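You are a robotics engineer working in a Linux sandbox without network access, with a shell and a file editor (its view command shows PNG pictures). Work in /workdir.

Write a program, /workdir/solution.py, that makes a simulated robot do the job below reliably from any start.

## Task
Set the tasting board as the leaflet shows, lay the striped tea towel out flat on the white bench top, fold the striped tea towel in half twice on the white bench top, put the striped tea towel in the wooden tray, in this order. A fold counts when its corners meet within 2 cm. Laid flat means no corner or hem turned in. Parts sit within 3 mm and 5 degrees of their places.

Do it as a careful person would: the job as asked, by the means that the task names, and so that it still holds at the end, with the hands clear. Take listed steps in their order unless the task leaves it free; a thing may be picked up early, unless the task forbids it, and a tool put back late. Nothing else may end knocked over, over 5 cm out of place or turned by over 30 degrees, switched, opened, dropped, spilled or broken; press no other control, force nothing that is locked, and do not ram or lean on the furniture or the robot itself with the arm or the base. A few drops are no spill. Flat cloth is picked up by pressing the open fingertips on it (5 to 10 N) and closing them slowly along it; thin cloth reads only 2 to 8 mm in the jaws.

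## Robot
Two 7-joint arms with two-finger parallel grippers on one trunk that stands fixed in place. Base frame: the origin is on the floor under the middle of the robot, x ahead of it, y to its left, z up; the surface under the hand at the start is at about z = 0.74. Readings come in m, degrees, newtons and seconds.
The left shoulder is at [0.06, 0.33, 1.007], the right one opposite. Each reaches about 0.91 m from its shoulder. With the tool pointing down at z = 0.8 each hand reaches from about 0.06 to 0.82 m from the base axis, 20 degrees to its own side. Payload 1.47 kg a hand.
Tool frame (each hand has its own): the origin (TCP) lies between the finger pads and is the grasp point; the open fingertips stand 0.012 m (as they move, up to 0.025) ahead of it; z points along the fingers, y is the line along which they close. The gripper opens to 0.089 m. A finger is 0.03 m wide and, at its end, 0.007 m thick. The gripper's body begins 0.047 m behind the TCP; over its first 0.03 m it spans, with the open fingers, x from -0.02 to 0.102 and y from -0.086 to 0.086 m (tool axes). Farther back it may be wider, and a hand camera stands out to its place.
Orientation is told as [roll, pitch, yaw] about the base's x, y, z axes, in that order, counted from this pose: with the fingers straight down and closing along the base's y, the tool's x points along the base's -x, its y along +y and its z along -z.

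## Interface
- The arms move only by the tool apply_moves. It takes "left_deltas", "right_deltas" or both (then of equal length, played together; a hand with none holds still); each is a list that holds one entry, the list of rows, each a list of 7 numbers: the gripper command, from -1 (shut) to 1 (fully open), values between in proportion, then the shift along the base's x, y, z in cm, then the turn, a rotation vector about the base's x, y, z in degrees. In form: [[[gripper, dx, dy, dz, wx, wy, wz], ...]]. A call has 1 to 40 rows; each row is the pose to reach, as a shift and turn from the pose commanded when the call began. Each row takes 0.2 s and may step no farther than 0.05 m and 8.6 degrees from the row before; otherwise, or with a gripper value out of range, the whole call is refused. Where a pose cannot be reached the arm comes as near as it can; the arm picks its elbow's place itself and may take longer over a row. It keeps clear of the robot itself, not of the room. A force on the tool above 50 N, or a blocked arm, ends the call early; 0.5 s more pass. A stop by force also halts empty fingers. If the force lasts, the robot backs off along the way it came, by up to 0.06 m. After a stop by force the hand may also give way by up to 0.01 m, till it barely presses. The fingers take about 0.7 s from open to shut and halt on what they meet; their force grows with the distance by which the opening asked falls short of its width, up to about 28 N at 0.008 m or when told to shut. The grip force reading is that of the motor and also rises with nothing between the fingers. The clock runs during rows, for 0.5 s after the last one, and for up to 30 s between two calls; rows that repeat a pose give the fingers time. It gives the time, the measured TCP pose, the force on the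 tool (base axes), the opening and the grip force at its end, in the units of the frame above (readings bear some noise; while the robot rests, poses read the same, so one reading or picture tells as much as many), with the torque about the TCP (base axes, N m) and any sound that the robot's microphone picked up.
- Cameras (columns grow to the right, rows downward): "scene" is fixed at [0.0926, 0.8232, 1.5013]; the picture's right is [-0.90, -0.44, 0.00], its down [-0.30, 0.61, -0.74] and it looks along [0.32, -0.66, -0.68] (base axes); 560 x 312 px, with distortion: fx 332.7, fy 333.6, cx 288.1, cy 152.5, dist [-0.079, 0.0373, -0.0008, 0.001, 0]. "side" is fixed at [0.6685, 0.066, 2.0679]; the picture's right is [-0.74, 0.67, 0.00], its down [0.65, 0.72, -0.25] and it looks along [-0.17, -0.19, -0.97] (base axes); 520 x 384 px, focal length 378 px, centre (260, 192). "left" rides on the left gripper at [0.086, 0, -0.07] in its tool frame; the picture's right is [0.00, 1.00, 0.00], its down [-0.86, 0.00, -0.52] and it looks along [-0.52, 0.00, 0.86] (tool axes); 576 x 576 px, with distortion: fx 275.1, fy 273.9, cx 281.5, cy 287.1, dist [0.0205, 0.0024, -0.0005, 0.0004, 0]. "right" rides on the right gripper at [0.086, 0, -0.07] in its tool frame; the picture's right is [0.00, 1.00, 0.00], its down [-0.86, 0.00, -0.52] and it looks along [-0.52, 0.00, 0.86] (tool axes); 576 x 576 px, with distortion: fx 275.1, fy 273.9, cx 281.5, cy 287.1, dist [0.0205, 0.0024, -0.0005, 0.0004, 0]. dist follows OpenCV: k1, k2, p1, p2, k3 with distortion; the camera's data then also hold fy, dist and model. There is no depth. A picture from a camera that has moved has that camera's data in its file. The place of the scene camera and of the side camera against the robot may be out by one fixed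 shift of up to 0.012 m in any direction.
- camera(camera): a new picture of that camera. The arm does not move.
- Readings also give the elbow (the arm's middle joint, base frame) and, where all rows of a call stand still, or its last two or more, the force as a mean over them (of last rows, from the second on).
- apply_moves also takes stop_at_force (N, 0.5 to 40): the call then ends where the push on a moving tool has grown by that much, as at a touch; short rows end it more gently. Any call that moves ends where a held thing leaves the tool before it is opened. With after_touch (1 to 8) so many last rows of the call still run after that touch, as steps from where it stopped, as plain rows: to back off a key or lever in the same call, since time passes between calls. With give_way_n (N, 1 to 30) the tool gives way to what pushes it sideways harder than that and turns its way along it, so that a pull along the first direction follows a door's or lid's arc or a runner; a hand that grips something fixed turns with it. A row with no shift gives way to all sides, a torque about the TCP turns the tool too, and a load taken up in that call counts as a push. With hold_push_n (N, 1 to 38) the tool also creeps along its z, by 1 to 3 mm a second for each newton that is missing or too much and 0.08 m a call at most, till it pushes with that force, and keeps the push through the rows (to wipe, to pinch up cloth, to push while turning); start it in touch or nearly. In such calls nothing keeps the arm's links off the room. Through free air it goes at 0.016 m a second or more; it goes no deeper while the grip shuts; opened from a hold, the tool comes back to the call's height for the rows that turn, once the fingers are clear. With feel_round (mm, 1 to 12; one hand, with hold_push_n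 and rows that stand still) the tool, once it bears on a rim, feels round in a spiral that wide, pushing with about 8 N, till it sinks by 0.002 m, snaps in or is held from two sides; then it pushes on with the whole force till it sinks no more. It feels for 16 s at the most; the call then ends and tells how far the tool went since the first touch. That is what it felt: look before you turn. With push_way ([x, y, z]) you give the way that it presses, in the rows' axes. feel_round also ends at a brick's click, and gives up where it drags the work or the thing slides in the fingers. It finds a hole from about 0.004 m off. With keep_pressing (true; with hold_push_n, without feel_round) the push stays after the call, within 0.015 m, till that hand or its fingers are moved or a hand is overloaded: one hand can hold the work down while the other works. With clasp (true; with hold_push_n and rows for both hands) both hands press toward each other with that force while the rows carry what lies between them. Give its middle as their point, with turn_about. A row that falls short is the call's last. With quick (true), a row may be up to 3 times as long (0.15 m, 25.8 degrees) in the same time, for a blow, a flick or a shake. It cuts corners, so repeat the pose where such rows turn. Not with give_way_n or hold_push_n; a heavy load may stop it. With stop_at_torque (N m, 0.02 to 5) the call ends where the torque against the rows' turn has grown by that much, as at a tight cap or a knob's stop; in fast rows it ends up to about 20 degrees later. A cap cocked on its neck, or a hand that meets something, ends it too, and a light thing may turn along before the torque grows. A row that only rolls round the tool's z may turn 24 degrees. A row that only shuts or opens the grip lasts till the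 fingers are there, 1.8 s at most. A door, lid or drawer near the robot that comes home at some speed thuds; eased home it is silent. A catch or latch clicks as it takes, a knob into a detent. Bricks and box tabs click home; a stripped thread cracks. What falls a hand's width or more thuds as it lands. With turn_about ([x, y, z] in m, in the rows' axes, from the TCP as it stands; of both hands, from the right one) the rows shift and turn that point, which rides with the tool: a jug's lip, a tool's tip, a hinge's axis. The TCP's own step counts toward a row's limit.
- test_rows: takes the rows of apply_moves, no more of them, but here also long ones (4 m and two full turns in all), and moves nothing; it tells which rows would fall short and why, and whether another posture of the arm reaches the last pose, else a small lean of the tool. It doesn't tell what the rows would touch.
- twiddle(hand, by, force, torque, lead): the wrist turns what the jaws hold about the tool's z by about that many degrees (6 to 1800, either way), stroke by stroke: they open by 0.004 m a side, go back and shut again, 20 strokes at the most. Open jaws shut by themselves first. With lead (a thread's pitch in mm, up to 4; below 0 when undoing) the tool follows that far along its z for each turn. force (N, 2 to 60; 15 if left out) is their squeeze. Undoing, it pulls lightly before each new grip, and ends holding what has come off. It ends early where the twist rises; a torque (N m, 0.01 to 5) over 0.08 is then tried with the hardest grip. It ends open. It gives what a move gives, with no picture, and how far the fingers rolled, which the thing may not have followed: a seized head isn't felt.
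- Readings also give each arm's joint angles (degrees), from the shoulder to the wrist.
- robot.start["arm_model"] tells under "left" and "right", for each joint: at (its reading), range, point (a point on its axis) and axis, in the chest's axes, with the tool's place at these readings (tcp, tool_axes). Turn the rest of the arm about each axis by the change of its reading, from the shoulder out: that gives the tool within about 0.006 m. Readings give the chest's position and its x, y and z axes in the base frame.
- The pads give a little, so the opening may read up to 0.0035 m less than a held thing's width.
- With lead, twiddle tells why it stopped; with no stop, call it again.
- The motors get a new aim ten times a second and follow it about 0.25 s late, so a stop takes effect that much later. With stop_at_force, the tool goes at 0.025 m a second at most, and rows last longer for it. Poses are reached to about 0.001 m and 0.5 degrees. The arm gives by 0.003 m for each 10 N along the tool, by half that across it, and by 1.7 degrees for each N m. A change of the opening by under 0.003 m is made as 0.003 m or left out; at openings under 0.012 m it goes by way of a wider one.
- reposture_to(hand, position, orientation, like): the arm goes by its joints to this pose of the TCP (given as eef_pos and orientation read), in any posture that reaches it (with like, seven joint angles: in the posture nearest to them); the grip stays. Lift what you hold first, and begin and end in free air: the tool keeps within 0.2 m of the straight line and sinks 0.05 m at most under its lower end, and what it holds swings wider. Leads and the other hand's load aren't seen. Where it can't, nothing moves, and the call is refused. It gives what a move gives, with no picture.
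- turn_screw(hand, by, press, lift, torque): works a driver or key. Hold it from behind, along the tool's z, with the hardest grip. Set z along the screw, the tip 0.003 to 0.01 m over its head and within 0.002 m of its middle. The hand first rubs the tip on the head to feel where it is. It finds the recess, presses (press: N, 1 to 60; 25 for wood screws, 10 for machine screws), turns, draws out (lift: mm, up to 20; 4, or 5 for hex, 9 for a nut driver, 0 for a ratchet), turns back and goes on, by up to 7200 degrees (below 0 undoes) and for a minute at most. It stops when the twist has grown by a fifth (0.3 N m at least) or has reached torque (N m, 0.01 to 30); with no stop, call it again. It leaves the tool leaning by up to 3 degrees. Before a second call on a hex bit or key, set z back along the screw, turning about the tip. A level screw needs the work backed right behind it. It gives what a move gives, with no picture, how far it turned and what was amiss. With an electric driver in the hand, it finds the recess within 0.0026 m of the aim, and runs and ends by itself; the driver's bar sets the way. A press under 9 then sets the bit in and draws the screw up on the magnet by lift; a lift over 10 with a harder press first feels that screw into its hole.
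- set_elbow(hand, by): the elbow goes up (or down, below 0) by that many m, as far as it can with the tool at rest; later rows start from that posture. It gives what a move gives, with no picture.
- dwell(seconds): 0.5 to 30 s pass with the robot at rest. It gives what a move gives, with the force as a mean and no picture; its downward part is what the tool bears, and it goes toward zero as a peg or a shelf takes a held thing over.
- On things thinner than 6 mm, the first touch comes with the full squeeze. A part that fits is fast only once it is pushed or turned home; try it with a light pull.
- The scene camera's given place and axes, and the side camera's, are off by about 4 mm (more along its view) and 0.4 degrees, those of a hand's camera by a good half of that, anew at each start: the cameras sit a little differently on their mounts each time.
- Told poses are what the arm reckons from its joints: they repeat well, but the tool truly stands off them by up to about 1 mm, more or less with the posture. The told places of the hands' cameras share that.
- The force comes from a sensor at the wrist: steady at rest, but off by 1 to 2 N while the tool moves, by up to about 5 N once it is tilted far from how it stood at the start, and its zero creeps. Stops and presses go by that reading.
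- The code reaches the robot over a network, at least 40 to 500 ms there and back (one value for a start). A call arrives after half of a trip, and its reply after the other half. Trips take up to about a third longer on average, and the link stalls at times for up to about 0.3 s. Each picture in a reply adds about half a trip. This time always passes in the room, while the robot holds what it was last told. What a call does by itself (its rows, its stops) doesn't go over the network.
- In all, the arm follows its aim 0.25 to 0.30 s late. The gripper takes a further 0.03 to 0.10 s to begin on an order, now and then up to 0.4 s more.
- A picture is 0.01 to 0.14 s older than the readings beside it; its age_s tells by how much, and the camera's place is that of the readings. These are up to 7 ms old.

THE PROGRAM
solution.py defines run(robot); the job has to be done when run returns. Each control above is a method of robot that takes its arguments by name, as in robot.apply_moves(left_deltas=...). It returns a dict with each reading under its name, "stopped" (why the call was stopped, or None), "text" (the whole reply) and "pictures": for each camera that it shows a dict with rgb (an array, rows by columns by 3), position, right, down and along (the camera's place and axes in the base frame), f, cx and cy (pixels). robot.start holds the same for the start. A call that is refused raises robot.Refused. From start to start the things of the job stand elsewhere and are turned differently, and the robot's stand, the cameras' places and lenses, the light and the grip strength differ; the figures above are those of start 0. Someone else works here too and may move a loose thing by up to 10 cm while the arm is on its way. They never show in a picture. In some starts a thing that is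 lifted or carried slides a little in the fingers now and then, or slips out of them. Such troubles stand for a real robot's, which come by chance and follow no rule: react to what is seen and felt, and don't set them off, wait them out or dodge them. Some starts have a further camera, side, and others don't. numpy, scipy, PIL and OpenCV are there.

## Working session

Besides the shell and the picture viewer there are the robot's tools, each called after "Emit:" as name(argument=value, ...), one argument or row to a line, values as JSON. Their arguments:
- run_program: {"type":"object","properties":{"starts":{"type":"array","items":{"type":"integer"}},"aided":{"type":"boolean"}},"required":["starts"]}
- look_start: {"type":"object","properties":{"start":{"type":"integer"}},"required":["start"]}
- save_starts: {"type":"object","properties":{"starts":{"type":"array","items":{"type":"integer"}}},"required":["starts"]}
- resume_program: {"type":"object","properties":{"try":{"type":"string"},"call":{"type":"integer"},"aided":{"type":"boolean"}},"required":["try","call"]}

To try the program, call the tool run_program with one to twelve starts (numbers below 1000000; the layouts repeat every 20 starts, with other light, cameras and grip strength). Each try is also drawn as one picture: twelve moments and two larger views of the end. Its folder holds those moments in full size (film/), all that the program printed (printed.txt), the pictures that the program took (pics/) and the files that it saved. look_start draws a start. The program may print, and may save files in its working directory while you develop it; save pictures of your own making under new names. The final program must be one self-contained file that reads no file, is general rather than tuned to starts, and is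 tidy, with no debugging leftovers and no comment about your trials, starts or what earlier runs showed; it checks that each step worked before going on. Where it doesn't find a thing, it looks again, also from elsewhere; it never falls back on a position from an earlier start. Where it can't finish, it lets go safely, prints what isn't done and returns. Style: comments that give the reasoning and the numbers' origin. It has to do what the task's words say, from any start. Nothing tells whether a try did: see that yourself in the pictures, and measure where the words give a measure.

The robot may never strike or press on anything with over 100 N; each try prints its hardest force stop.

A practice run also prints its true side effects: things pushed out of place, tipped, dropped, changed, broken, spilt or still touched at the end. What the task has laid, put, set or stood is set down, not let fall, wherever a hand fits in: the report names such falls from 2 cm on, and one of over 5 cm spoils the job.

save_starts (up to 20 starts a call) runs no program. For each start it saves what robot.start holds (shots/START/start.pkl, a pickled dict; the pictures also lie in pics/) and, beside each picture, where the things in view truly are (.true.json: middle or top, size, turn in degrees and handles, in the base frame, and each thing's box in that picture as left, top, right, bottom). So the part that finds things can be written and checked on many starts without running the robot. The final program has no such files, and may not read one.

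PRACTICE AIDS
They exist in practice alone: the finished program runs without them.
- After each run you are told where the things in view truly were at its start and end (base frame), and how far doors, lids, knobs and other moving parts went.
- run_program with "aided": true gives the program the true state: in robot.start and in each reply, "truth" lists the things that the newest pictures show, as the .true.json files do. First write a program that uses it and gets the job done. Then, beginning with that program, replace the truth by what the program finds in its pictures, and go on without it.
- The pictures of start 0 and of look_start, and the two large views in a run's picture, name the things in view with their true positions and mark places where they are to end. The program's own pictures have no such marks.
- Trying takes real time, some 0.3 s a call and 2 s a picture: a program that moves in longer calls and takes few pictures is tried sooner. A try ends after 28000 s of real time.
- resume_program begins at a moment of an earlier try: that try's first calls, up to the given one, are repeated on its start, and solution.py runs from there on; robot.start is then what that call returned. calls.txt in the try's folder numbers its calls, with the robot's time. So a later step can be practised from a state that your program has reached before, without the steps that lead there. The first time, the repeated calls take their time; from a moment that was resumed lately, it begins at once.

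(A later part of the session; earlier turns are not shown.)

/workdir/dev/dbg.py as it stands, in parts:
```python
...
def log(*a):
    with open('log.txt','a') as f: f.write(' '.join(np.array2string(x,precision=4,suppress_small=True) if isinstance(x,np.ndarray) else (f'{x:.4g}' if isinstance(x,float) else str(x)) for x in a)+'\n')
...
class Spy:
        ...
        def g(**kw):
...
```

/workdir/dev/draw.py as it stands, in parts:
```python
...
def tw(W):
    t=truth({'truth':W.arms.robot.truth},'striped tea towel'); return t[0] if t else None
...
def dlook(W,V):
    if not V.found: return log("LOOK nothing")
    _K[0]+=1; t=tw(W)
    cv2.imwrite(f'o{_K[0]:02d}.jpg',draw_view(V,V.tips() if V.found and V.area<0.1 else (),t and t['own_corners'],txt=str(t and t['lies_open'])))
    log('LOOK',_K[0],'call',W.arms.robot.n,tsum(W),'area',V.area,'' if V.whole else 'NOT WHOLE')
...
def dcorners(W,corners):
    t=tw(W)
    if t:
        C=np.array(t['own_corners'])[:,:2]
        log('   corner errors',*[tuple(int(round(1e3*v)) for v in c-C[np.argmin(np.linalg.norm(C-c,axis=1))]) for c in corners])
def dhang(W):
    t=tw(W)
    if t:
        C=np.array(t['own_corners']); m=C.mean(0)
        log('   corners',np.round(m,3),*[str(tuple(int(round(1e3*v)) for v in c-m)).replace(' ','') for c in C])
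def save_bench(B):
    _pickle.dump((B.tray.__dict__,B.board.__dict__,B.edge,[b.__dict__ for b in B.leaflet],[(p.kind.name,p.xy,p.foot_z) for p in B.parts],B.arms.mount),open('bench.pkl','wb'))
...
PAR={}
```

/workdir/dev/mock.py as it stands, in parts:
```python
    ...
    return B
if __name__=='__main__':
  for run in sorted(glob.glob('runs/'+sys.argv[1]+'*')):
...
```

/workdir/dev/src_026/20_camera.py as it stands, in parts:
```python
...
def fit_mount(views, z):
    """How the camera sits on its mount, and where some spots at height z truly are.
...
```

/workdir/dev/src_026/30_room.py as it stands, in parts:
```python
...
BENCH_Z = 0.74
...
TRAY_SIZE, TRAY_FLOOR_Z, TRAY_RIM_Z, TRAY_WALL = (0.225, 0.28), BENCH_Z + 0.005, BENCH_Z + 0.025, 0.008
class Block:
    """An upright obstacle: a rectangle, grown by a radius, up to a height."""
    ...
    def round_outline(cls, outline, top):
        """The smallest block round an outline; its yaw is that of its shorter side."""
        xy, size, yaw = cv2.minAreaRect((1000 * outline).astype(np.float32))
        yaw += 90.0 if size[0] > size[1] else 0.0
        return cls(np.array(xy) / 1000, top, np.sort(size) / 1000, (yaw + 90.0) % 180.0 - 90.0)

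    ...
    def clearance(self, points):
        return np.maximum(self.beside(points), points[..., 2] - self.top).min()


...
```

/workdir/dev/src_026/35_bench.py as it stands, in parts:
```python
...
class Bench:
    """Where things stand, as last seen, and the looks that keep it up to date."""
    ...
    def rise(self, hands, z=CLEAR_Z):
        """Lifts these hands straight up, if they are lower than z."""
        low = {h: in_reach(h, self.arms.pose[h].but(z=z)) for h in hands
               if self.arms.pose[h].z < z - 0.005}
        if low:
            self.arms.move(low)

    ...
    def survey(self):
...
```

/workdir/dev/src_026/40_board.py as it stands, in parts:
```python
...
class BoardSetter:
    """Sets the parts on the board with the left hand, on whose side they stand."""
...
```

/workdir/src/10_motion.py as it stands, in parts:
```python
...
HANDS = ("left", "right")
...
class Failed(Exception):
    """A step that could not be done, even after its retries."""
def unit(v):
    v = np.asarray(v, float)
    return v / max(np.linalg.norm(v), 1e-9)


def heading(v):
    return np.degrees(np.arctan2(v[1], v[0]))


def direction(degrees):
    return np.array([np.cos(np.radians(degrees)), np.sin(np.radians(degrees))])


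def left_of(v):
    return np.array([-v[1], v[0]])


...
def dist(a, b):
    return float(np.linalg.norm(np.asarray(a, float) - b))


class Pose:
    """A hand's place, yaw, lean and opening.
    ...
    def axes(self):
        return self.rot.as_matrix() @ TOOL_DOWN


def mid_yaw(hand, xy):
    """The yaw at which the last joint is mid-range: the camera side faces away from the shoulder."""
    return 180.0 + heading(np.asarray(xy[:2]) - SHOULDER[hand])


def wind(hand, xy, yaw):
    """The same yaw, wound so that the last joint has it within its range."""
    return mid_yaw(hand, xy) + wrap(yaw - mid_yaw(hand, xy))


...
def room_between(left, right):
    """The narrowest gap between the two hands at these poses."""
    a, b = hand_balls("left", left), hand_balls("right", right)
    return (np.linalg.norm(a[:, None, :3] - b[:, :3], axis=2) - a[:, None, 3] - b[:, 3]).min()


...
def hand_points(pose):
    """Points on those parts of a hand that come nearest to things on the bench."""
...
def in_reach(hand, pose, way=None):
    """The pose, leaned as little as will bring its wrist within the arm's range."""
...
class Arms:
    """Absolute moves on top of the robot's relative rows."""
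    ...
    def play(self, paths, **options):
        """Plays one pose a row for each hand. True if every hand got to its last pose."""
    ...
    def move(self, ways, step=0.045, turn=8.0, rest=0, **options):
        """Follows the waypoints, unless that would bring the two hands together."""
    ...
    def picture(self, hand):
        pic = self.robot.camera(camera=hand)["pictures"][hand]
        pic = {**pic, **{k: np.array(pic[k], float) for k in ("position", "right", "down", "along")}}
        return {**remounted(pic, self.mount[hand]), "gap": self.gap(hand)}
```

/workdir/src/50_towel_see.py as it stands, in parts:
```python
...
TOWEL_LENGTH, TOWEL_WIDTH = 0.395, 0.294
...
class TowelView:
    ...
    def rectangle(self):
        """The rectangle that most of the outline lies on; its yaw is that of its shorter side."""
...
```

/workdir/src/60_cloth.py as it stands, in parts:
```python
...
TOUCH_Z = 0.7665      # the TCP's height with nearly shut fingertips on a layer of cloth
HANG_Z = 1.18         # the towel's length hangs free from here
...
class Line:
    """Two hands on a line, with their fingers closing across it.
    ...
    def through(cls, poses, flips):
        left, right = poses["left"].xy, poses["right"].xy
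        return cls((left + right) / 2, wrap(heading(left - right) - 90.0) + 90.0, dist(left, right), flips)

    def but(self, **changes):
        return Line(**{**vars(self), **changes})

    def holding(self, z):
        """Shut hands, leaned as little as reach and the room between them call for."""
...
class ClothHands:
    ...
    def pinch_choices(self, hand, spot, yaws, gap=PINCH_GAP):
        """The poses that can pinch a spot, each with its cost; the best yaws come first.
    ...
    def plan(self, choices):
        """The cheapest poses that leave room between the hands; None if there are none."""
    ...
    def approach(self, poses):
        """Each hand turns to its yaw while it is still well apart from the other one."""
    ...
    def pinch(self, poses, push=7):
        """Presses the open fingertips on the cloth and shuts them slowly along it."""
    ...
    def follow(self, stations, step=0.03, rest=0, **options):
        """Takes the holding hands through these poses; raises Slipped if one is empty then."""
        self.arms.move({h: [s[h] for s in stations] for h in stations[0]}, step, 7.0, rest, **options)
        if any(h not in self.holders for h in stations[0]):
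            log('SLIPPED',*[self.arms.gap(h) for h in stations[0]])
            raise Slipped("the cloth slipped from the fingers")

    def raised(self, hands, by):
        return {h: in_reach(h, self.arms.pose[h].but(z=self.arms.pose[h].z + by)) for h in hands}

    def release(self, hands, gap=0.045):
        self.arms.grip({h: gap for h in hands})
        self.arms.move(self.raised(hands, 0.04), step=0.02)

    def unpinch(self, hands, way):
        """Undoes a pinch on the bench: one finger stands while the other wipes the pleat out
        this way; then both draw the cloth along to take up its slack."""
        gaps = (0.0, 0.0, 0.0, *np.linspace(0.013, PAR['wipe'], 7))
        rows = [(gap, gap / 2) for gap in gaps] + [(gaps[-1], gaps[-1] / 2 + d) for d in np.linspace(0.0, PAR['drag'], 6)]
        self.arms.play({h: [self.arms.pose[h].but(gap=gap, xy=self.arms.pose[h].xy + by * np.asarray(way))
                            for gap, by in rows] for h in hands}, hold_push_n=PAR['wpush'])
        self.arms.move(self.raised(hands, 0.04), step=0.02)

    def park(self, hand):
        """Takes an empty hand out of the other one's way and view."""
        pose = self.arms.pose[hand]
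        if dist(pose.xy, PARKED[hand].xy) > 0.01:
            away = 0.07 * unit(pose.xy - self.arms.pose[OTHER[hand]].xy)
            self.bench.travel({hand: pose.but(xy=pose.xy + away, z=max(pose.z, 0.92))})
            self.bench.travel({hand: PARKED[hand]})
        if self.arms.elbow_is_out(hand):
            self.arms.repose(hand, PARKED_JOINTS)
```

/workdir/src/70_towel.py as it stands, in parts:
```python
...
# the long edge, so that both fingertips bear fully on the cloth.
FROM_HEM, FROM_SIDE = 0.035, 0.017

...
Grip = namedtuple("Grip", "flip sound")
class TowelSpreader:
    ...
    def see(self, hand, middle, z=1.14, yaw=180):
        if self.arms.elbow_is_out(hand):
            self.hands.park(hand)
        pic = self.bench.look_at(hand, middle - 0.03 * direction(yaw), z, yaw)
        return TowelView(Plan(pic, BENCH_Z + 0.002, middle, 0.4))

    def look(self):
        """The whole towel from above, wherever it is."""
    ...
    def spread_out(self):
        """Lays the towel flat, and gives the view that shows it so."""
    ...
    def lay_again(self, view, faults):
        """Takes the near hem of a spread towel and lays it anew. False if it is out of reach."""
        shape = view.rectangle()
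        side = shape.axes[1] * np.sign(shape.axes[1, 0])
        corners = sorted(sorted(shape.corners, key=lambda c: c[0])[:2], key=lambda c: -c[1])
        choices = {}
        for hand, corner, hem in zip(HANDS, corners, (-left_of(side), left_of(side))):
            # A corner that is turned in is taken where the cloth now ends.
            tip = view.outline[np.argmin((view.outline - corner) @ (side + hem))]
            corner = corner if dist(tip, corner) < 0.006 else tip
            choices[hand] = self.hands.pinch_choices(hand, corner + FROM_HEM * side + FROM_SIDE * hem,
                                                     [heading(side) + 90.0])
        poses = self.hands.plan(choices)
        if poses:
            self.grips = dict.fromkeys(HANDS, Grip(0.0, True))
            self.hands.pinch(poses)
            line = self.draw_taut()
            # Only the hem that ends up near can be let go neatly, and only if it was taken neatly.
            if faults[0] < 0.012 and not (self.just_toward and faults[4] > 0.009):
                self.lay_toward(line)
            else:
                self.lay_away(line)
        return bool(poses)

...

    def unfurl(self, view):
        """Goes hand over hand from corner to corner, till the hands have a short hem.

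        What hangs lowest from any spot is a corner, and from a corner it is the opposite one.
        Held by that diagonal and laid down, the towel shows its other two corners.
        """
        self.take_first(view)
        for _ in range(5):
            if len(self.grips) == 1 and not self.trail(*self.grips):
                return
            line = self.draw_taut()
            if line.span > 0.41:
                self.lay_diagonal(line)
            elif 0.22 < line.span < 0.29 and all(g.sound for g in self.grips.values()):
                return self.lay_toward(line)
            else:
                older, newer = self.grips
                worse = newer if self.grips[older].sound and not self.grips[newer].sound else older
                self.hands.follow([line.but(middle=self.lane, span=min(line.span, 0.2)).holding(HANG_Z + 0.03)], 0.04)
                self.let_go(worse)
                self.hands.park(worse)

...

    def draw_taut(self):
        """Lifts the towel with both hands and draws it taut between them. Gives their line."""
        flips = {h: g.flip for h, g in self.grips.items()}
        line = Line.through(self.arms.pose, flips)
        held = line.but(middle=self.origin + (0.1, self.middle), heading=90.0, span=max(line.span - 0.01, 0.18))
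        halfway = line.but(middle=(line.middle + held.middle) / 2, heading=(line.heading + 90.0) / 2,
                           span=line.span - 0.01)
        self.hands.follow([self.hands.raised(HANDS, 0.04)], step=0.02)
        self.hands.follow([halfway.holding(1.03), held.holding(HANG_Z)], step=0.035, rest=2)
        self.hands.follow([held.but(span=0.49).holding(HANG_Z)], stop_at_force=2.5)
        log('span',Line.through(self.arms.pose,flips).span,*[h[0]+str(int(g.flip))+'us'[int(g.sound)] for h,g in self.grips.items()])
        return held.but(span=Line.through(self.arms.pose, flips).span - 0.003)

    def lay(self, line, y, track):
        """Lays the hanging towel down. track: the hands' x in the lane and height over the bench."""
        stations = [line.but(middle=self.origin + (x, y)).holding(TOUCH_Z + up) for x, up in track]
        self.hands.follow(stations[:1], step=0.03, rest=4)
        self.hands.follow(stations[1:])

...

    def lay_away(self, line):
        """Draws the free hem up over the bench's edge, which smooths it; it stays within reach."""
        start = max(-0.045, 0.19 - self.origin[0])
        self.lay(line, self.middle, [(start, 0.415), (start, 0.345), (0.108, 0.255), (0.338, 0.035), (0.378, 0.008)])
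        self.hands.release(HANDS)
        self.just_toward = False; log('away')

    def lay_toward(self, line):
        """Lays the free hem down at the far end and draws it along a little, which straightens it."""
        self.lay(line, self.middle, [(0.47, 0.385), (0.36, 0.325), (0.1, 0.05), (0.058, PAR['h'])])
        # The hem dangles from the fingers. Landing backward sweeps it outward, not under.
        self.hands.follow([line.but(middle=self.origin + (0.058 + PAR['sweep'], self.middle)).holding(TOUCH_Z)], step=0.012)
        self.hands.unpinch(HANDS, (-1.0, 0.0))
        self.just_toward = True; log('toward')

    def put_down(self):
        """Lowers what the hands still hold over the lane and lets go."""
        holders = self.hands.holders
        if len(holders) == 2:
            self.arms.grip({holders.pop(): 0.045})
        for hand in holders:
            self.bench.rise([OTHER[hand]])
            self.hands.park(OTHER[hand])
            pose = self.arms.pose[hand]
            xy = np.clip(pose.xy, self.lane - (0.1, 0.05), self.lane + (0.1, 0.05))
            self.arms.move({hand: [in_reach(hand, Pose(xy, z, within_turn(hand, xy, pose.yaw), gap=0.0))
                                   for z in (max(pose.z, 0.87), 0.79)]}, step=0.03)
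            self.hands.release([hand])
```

```bash
cd /workdir && python3 - <<'E'
def sub(f,a,b):
    s=open(f).read(); assert s.count(a)==1,(f,a,s.count(a)); open(f,'w').write(s.replace(a,b))
def between(f,a,b,new):
    s=open(f).read(); i=s.index(a); j=s.index(b,i) if b else len(s); open(f,'w').write(s[:i]+new+s[j:])
between('src/60_cloth.py','    def unpinch','    def park','''    def slide(self, spots, shift):
        """Presses the fingertips on these spots of flat cloth and draws it along the bench."""
        poses = {}
        for hand, xy in spots.items():
            ends = [in_reach(hand, Pose(at, TOUCH_Z, mid_yaw(hand, xy), gap=0.03)) for at in (xy, xy + shift)]
            pose = max(ends, key=lambda p: np.linalg.norm(p.lean))
            lowest = min(hand_points(pose), key=lambda point: point[2])
            poses[hand] = pose.but(xy=xy - 0.02 * pose.axes[:2, 2], z=pose.z + BENCH_Z - lowest[2] - 0.004)
        self.approach(poses)
        self.arms.play({h: [self.arms.pose[h].but(xy=self.arms.pose[h].xy + t * shift)
                            for t in (0, 0, 0, *np.linspace(0, 1, 10), 1)] for h in poses}, hold_push_n=PAR['spush'])
        self.arms.move(self.raised(poses, 0.04), step=0.02)

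''')
sub('src/60_cloth.py','''        self.arms.move({h: [s[h] for s in stations] for h in stations[0]}, step, 7.0, rest, **options)
''','''        self.arms.move({h: [s[h] for s in stations] for h in stations[0]}, step, 7.0, rest, **options)
''')
f='src/70_towel.py'
sub(f,'FROM_HEM, FROM_SIDE = 0.035, 0.017','FROM_HEM, FROM_SIDE = 0.028, 0.019')
between(f,'            line = self.draw_taut()\n            # Only the hem','    def unfurl','''            self.lay_out(self.lift(Line.through(poses, dict.fromkeys(HANDS, 0.0))))
        return bool(poses)

''')
sub(f,'''            self.grips = dict.fromkeys(HANDS, Grip(0.0, True))
''','')
sub(f,'line.span > 0.41','line.span > 0.39')
sub(f,'return self.lay_toward(line)','return self.lay_out(line)')
between(f,'    def draw_taut','    def lay(self','''    def lift(self, line):
        """Lifts the towel with both hands till it hangs free over the lane. Gives their line."""
        held = line.but(middle=self.origin + (0.1, self.middle), heading=90.0, span=max(line.span, 0.18))
        halfway = line.but(middle=(line.middle + held.middle) / 2, heading=(line.heading + 90.0) / 2)
        self.hands.follow([self.hands.raised(HANDS, 0.04)], step=0.02)
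        self.hands.follow([halfway.holding(1.03), held.holding(HANG_Z)], step=0.035, rest=2)
        return held

    def draw_taut(self):
        """Lifts the towel and parts the hands till they feel it pull. Gives their line."""
        flips = {h: g.flip for h, g in self.grips.items()}
        line = Line.through(self.arms.pose, flips)
        line = self.lift(line.but(span=line.span - 0.01))
        self.hands.follow([line.but(span=0.49).holding(HANG_Z)], step=0.003, stop_at_force=2.5)
        log('span',Line.through(self.arms.pose,flips).span,*[h[0]+str(int(g.flip))+'us'[int(g.sound)] for h,g in self.grips.items()])
        return line.but(span=Line.through(self.arms.pose, flips).span - 0.003)

''')
between(f,'    def lay_away','    def put_down','''    def lay_out(self, line):
        """Lays the towel down from a short hem, the free hem first and at the far end.

        Let go on the bench, the held hem would stay pleated. So it is let go beyond the
        bench's edge, where it falls straight, and the towel is then drawn back on.
        """
        self.lay(line, self.middle, [(0.43, 0.385), (0.32, 0.325), (0.03, 0.04), (PAR['xend'], PAR['hend'])])
        self.hands.release(HANDS)
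        self.draw_on(self.look())

    def draw_on(self, view):
        """Draws the towel by its far hem till all of it lies on the bench."""
        shape = view.rectangle()
        far = sorted(sorted(shape.corners, key=lambda c: -c[0])[:2], key=lambda c: -c[1])
        inward = [unit(shape.xy - corner) for corner in far]
        shift = self.origin[0] + TOWEL_LENGTH + 0.005 - np.mean(far, 0)[0]
        spots = {h: corner + 0.045 * way for h, corner, way in zip(HANDS, far, inward)}
        if PAR['slide']=='one': spots={'right':np.mean(far,0)-(0.025,0)}
        log('slide',shift)
        self.hands.slide(spots, np.array([shift, 0.0]))

''')
E
cat > src/80_fold.py <<'E'


# ---------------------------------------------------------------------------- folding the towel

class TowelFolder:
    def __init__(self, spreader):
        self.spreader, self.bench = spreader, spreader.bench
        self.arms, self.hands = spreader.arms, spreader.hands

    def measure_flat(self, middle):
        """The flat towel's corners, from three sides; that also tells the right camera's mount."""
        self.arms.mount["right"] = np.zeros(6)
        views = []
        for yaw, z in ((90, 1.13), (180, 1.08), (270, 1.13)):
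            view = self.spreader.see("right", middle, z, yaw)
            corners = view.rectangle().corners
            views.append((view.plan.pic, np.array(sorted(corners, key=lambda c: heading(c - middle)))))
            log('view',view.whole,view.rectangle().size)
        self.arms.mount["right"], corners = fit_mount(views, BENCH_Z + 0.002)
        log('mount',self.arms.mount['right']); dcorners(self,corners)
        return corners

    def pinch_line(self, line, gap):
        way = direction(line.heading)
        spots = dict(zip(HANDS, (line.middle + line.span / 2 * way, line.middle - line.span / 2 * way)))
        poses = self.hands.plan({h: self.hands.pinch_choices(h, xy, [line.heading + line.flips[h]], gap)
                                 for h, xy in spots.items()})
        if not poses:
            raise Failed("the towel's middle is out of reach")
        self.hands.pinch(poses)
        if PAR['unjam']:
            for hand in HANDS: self.unjam(hand)

    def unjam(self, hand):
        for side in (-1, 1):
            if self.arms.gap(hand) > 0.008:
                p = self.arms.pose[hand]; y = p.axes[:2, 1] * side
                self.arms.play({hand: [p.but(gap=g, lean=p.lean + a * y, z=p.z + dz) for g, a, dz in
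                    ((0.022,0,0),(0.022,6,0.001),(0.022,12,0.002),(0,12,0.002),(0,6,0.002),(0,0,0.002))]})
                log('UNJAM',hand,self.arms.gap(hand))

    def lay_folded(self, holding, end, way, length, drag, floor=BENCH_Z):
        """Lays down what hangs by its fold, drawing it this way till the hands are at the end."""
        low = TOUCH_Z + floor - BENCH_Z + PAR['low']
        track = ((length + drag + 0.03, length), (length + drag - 0.03, length - 0.045), (0.035, 0.03), (0.0, 0.0))
        stations = [holding(end - back * way, low + up) for back, up in track]
        self.hands.follow(stations[:1], step=0.025, rest=4); dhang(self)
        self.hands.follow(stations[1:], step=0.02); dhang(self)
        self.hands.release(list(stations[0]), PAR['open'])

    def fold_first(self, corners):
        """Pinches both long edges at their middles and lifts: the halves fall together."""
        near_right, far_right, far_left, near_left = corners
        left, right = (near_left + far_left) / 2, (near_right + far_right) / 2
        line = Line((left + right) / 2, heading(left - right), dist(left, right) - 2 * FROM_SIDE, dict.fromkeys(HANDS, 0.0))
        PAR['unjam']=False
        self.pinch_line(line, PAR['gap1'])
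        self.hands.follow([line.holding(0.82), line.holding(0.985)], step=0.025, rest=1)
        line = line.but(heading=150.0 if PAR['two'] else 90.0)
        way = direction(line.heading + 90.0)
        centre = self.spreader.origin + ((0.18, 0.2) if PAR['two'] else (0.15, 0.2))
        self.lay_folded(lambda xy, z: line.but(middle=xy).holding(z), centre + 0.085 * way, way, 0.197, 0.0 if PAR['two'] else 0.04)

    def fold_second(self, shape):
        along = shape.axes[0] * np.sign(shape.axes[0, 0])
        across = left_of(along)
        middle = shape.xy + PAR['off2'] * across
        if PAR['two']:
            line = Line(middle, heading(along), shape.size[0] - 2 * FROM_SIDE, {"left": 180.0, "right": 0.0})
            PAR['unjam']=True
            self.pinch_line(line, PAR['gap2'])
            self.hands.follow([line.holding(0.82), line.holding(0.935)], step=0.02, rest=1)
            way = direction(0)
            self.lay_folded(lambda xy, z: line.but(middle=xy, heading=90.0).holding(z), self.spreader.origin + (0.25, 0.16), way, 0.147, 0.03)
            return way
        poses = self.hands.plan({"right": self.hands.pinch_choices("right", middle, [heading(along) + 180.0], PAR['gap2'])})
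        self.hands.pinch(poses); self.unjam("right")
        pose = poses["right"].but(gap=0.0)
        self.hands.follow([{"right": pose.but(z=0.935)}], step=0.02, rest=1)
        self.lay_folded(lambda xy, z: {"right": pose.but(xy=xy, z=z)}, shape.xy - 0.085 * across, -across, 0.147, 0.03)
        return -across

    def carry(self, shape, way):
        """Takes the folded towel by its spine, which lies this way, and lays it in the tray."""
        out = shape.axes[0] * np.sign(shape.axes[0] @ way)
        spine = shape.xy + shape.size[0] / 2 * out
        gap, inside = PAR['gap3'], PAR['inside']
        yaw = heading(out) + 90.0
        poses = self.hands.plan({"right": self.hands.pinch_choices("right", spine + (gap / 2 - inside) * out, [yaw + 180.0, yaw], gap)})
        self.hands.approach({h: p.but(z=p.z + 0.004) for h, p in poses.items()})
        p = self.arms.pose["right"]
        shares = (1, 1, 1, 1, 0.85, 0.7, 0.55, 0.4, 0.25, 0, 0, 0)
        self.arms.play({"right": [p.but(gap=gap * s, xy=p.xy - PAR['sweep'] * (1 - s) * gap / 2 * out + (0.0002 * (k % 2) * (k > 3), 0)) for k, s in enumerate(shares)]}, hold_push_n=PAR['push3'])
        log('pinched',self.arms.gap('right')); snap(self.arms,'spine')
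        pose = self.arms.pose["right"].but(lean=(0, 0))
        self.hands.follow([{"right": pose.but(xy=pose.xy - 0.05 * out, z=0.86)}, {"right": pose.but(xy=pose.xy - 0.07 * out, z=0.935)}], step=0.02, rest=1); dhang(self)
        tray = self.bench.tray
        across = tray.axes[0] * -np.sign(tray.axes[0, 1])
        end = tray.xy + 0.062 * across
        yaw = wind("right", end, pose.yaw + heading(across) - heading(out))
        if abs(yaw - mid_yaw("right", end)) > 120:
            across = -across; end = tray.xy + 0.062 * across; yaw = wind("right", end, yaw + 180)
        self.lay_folded(lambda xy, z: {"right": Pose(xy, z, yaw, gap=0.0)}, end, across, 0.14, 0.0, TRAY_FLOOR_Z + 0.003)
E
cat >> dev/draw.py <<'E'
def snap(A,name,hs=('right',)):
    for h in hs:
        p=A.picture(h); cv2.imwrite(f'z{name}{h[0]}.jpg',p['rgb'][200:480,130:440,::-1])
def report(W,v,name):
    t=tw(W); C=np.array(t['own_corners']) if t else np.zeros((4,3))
    D=lambda i,j:int(round(1e3*dist(C[i],C[j])))
    log('RES',name,'pairs',D(0,3),D(1,2),'all',max(D(i,j) for i in range(4) for j in range(4)),'fit',np.round(1e3*v.rectangle().size),'box',np.round(1e3*Block.round_outline(v.outline,0).size)); dhang(W)
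E
cat > dev/f2.py <<'E'
def run(robot):
    S=Spy(robot); A=Arms(S); B=Bench(A)
    rng=np.random.default_rng(int(1e4*(A.pose['left'].xy.sum()+A.pose['right'].z))+1); ch=lambda *a:a[rng.integers(len(a))]
    PAR.update(rounds=3,flat=0.011,slide=ch('one','two','two'),spush=4,xend=-0.035,hend=0.02,two=ch(0,1),gap1=0.05,gap2=0.058,off2=ch(0.0058,-0.0058),low=0.007,open=0.035,gap3=0.06,inside=ch(0.03,0.04),sweep=ch(1,1,0),push3=6)
    log('PAR',*[f'{k}={v}' for k,v in PAR.items()])
    try:
        B.survey(); BoardSetter(B).run(); save_bench(B)
        W=TowelSpreader(B); log('TOWEL call',S.n,'origin',W.origin,*[f'{k}={PAR[k]}' for k in ('slide','two','off2','inside','sweep')])
        F=TowelFolder(W)
        v=W.spread_out()
        F.fold_first(F.measure_flat(v.centre))
        v=W.look(); report(W,v,'f1')
        way=F.fold_second(v.rectangle())
        v=W.look(); report(W,v,'f2')
        F.carry(v.rectangle(),way)
        v=W.see('right',B.tray.xy,1.05); dlook(W,v); report(W,v,'tray')
    except Exception as e:
        import traceback; log(traceback.format_exc())
E
python3 - <<'E'
s=open('/workdir/dev/mock.py').read()
import re
s=re.sub(r"'PAR':dict\(.*\)\}","'snap':lambda *a:None,'PAR':dict(rounds=2,flat=0.011,slide='two',spush=4,xend=-0.035,hend=0.02,two=int(os.environ.get('TWO',0)),gap1=0.05,gap2=0.058,off2=0.0058,low=0.007,open=0.035,gap3=0.06,inside=0.03,sweep=1,push3=6)}",s)
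s=s.replace("if __name__=='__main__':","""def folds(B):
    W=TowelSpreader(B); F=TowelFolder(W); W.hands.park('left'); W.see('right',W.lane)
    C=np.array(sorted(Block(W.lane,0,(0.395,0.294)).corners,key=lambda c:heading(c-W.lane)))
    W.hands.slide({'left':C[2]-(0.11,0.03),'right':C[1]-(0.11,-0.03)},np.array([0.08,0])); W.bench.rise(HANDS); W.hands.park('left'); W.see('right',W.lane)
    F.fold_first(C); W.bench.rise(HANDS); W.hands.park('left'); W.see('right',W.lane)
    way=F.fold_second(Block(W.origin+((0.18,0.2) if PAR['two'] else (0.15,0.2)),0,(0.197,0.294),60 if PAR['two'] else 0)); W.bench.rise(HANDS); W.hands.park('left'); W.see('right',W.lane)
    F.carry(Block(W.origin+(0.19,0.17),0,(0.147,0.197),heading(way)),way)
if __name__=='__main__':""")
open('/workdir/dev/mock.py','w').write(s)
E
./mk.sh dev/draw.py dev/f2.py; python3 dev/mock.py 026 1 'folds(B)'; TWO=1 python3 dev/mock.py 026 1 'folds(B)'; python3 dev/mock.py 026 1
```

```text
{('hit right0', 'lay_folded/follow/move/play'): 8, ('hit right0', 'lay_folded/release/grip/play'): 8, ('hit right0', 'lay_folded/release/move/play'): 8, ('hit left3', 'play'): 1, ('hit left3', 'move/play'): 1, ('hit left2', 'play'): 1}
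{('hit right0', 'lay_folded/follow/move/play'): 8, ('hit right0', 'lay_folded/release/grip/play'): 8, ('hit right0', 'lay_folded/release/move/play'): 8, ('hit left3', 'play'): 1, ('hit left3', 'move/play'): 1, ('hit left2', 'play'): 1}
{('hit left6', 'lay_again/lay_out/draw_on/slide'): 2, ('hit left2', 'lay_again/lay_out/draw_on/slide'): 1}
```

```bash
cd /workdir && python3 - <<'E'
def between(f,a,b,new):
    s=open(f).read(); i=s.index(a); j=s.index(b,i) if b else len(s); open(f,'w').write(s[:i]+new+s[j:])
between('src/60_cloth.py','    def slide','        self.approach(poses)\n        self.arms.play({h: [self.arms.pose[h].but(xy=self.arms.pose[h].xy + t','''    def sliding_pose(self, hand, spots, shift):
        """Fingertips on the first of these spots from which they can go on freely; or None."""
        for xy in spots:
            ends = [in_reach(hand, Pose(at, TOUCH_Z, mid_yaw(hand, xy), gap=0.03)) for at in (xy, xy + shift)]
            pose = max(ends, key=lambda p: np.linalg.norm(p.lean))
            lowest = hand_points(pose)[:, 2].min()
            pose = pose.but(xy=xy - 0.02 * pose.axes[:2, 2], z=pose.z + BENCH_Z - lowest - 0.004)
            if all(self.bench.clearance(hand_points(pose) + (*(t * shift), 0.0)) > 0.008 for t in (0, 0.5, 1)):
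                return pose
        return None

    def slide(self, poses, shift):
        """Presses the fingertips on flat cloth and draws it along the bench."""
''')
between('src/70_towel.py','        inward = [unit(shape.xy - corner)','    def put_down','''        shift = np.array([self.origin[0] + TOWEL_LENGTH + 0.002 - np.mean(far, 0)[0], 0.0])
        insets = np.arange(0.045, 0.2, 0.015)
        poses = {h: self.hands.sliding_pose(h, corner + np.outer(insets, unit(shape.xy - corner)), shift)
                 for h, corner in zip(HANDS, far)}
        if PAR['slide']=='one' or not all(poses.values()) or room_between(*poses.values()) < 0.015:
            poses = {"right": self.hands.sliding_pose("right", np.mean(far, 0) - np.outer(insets - 0.02, (1, 0)), shift)}
        log('slide',shift[0],len(poses))
        if all(poses.values()):
            self.hands.slide(poses, shift)

''')
s=open('dev/mock.py').read()
s=s.replace("W.hands.slide({'left':C[2]-(0.11,0.03),'right':C[1]-(0.11,-0.03)},np.array([0.08,0]));","W.draw_on(type('V',(),{'rectangle':lambda s:Block(W.lane-(0.04,0),0,(0.294,0.31),90)})());")
open('dev/mock.py','w').write(s)
E
./mk.sh dev/draw.py dev/f2.py; python3 dev/mock.py 026 1 'folds(B)'
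```

```text
{('hit right0', 'lay_folded/follow/move/play'): 8, ('hit right0', 'lay_folded/release/grip/play'): 8, ('hit right0', 'lay_folded/release/move/play'): 8}
```

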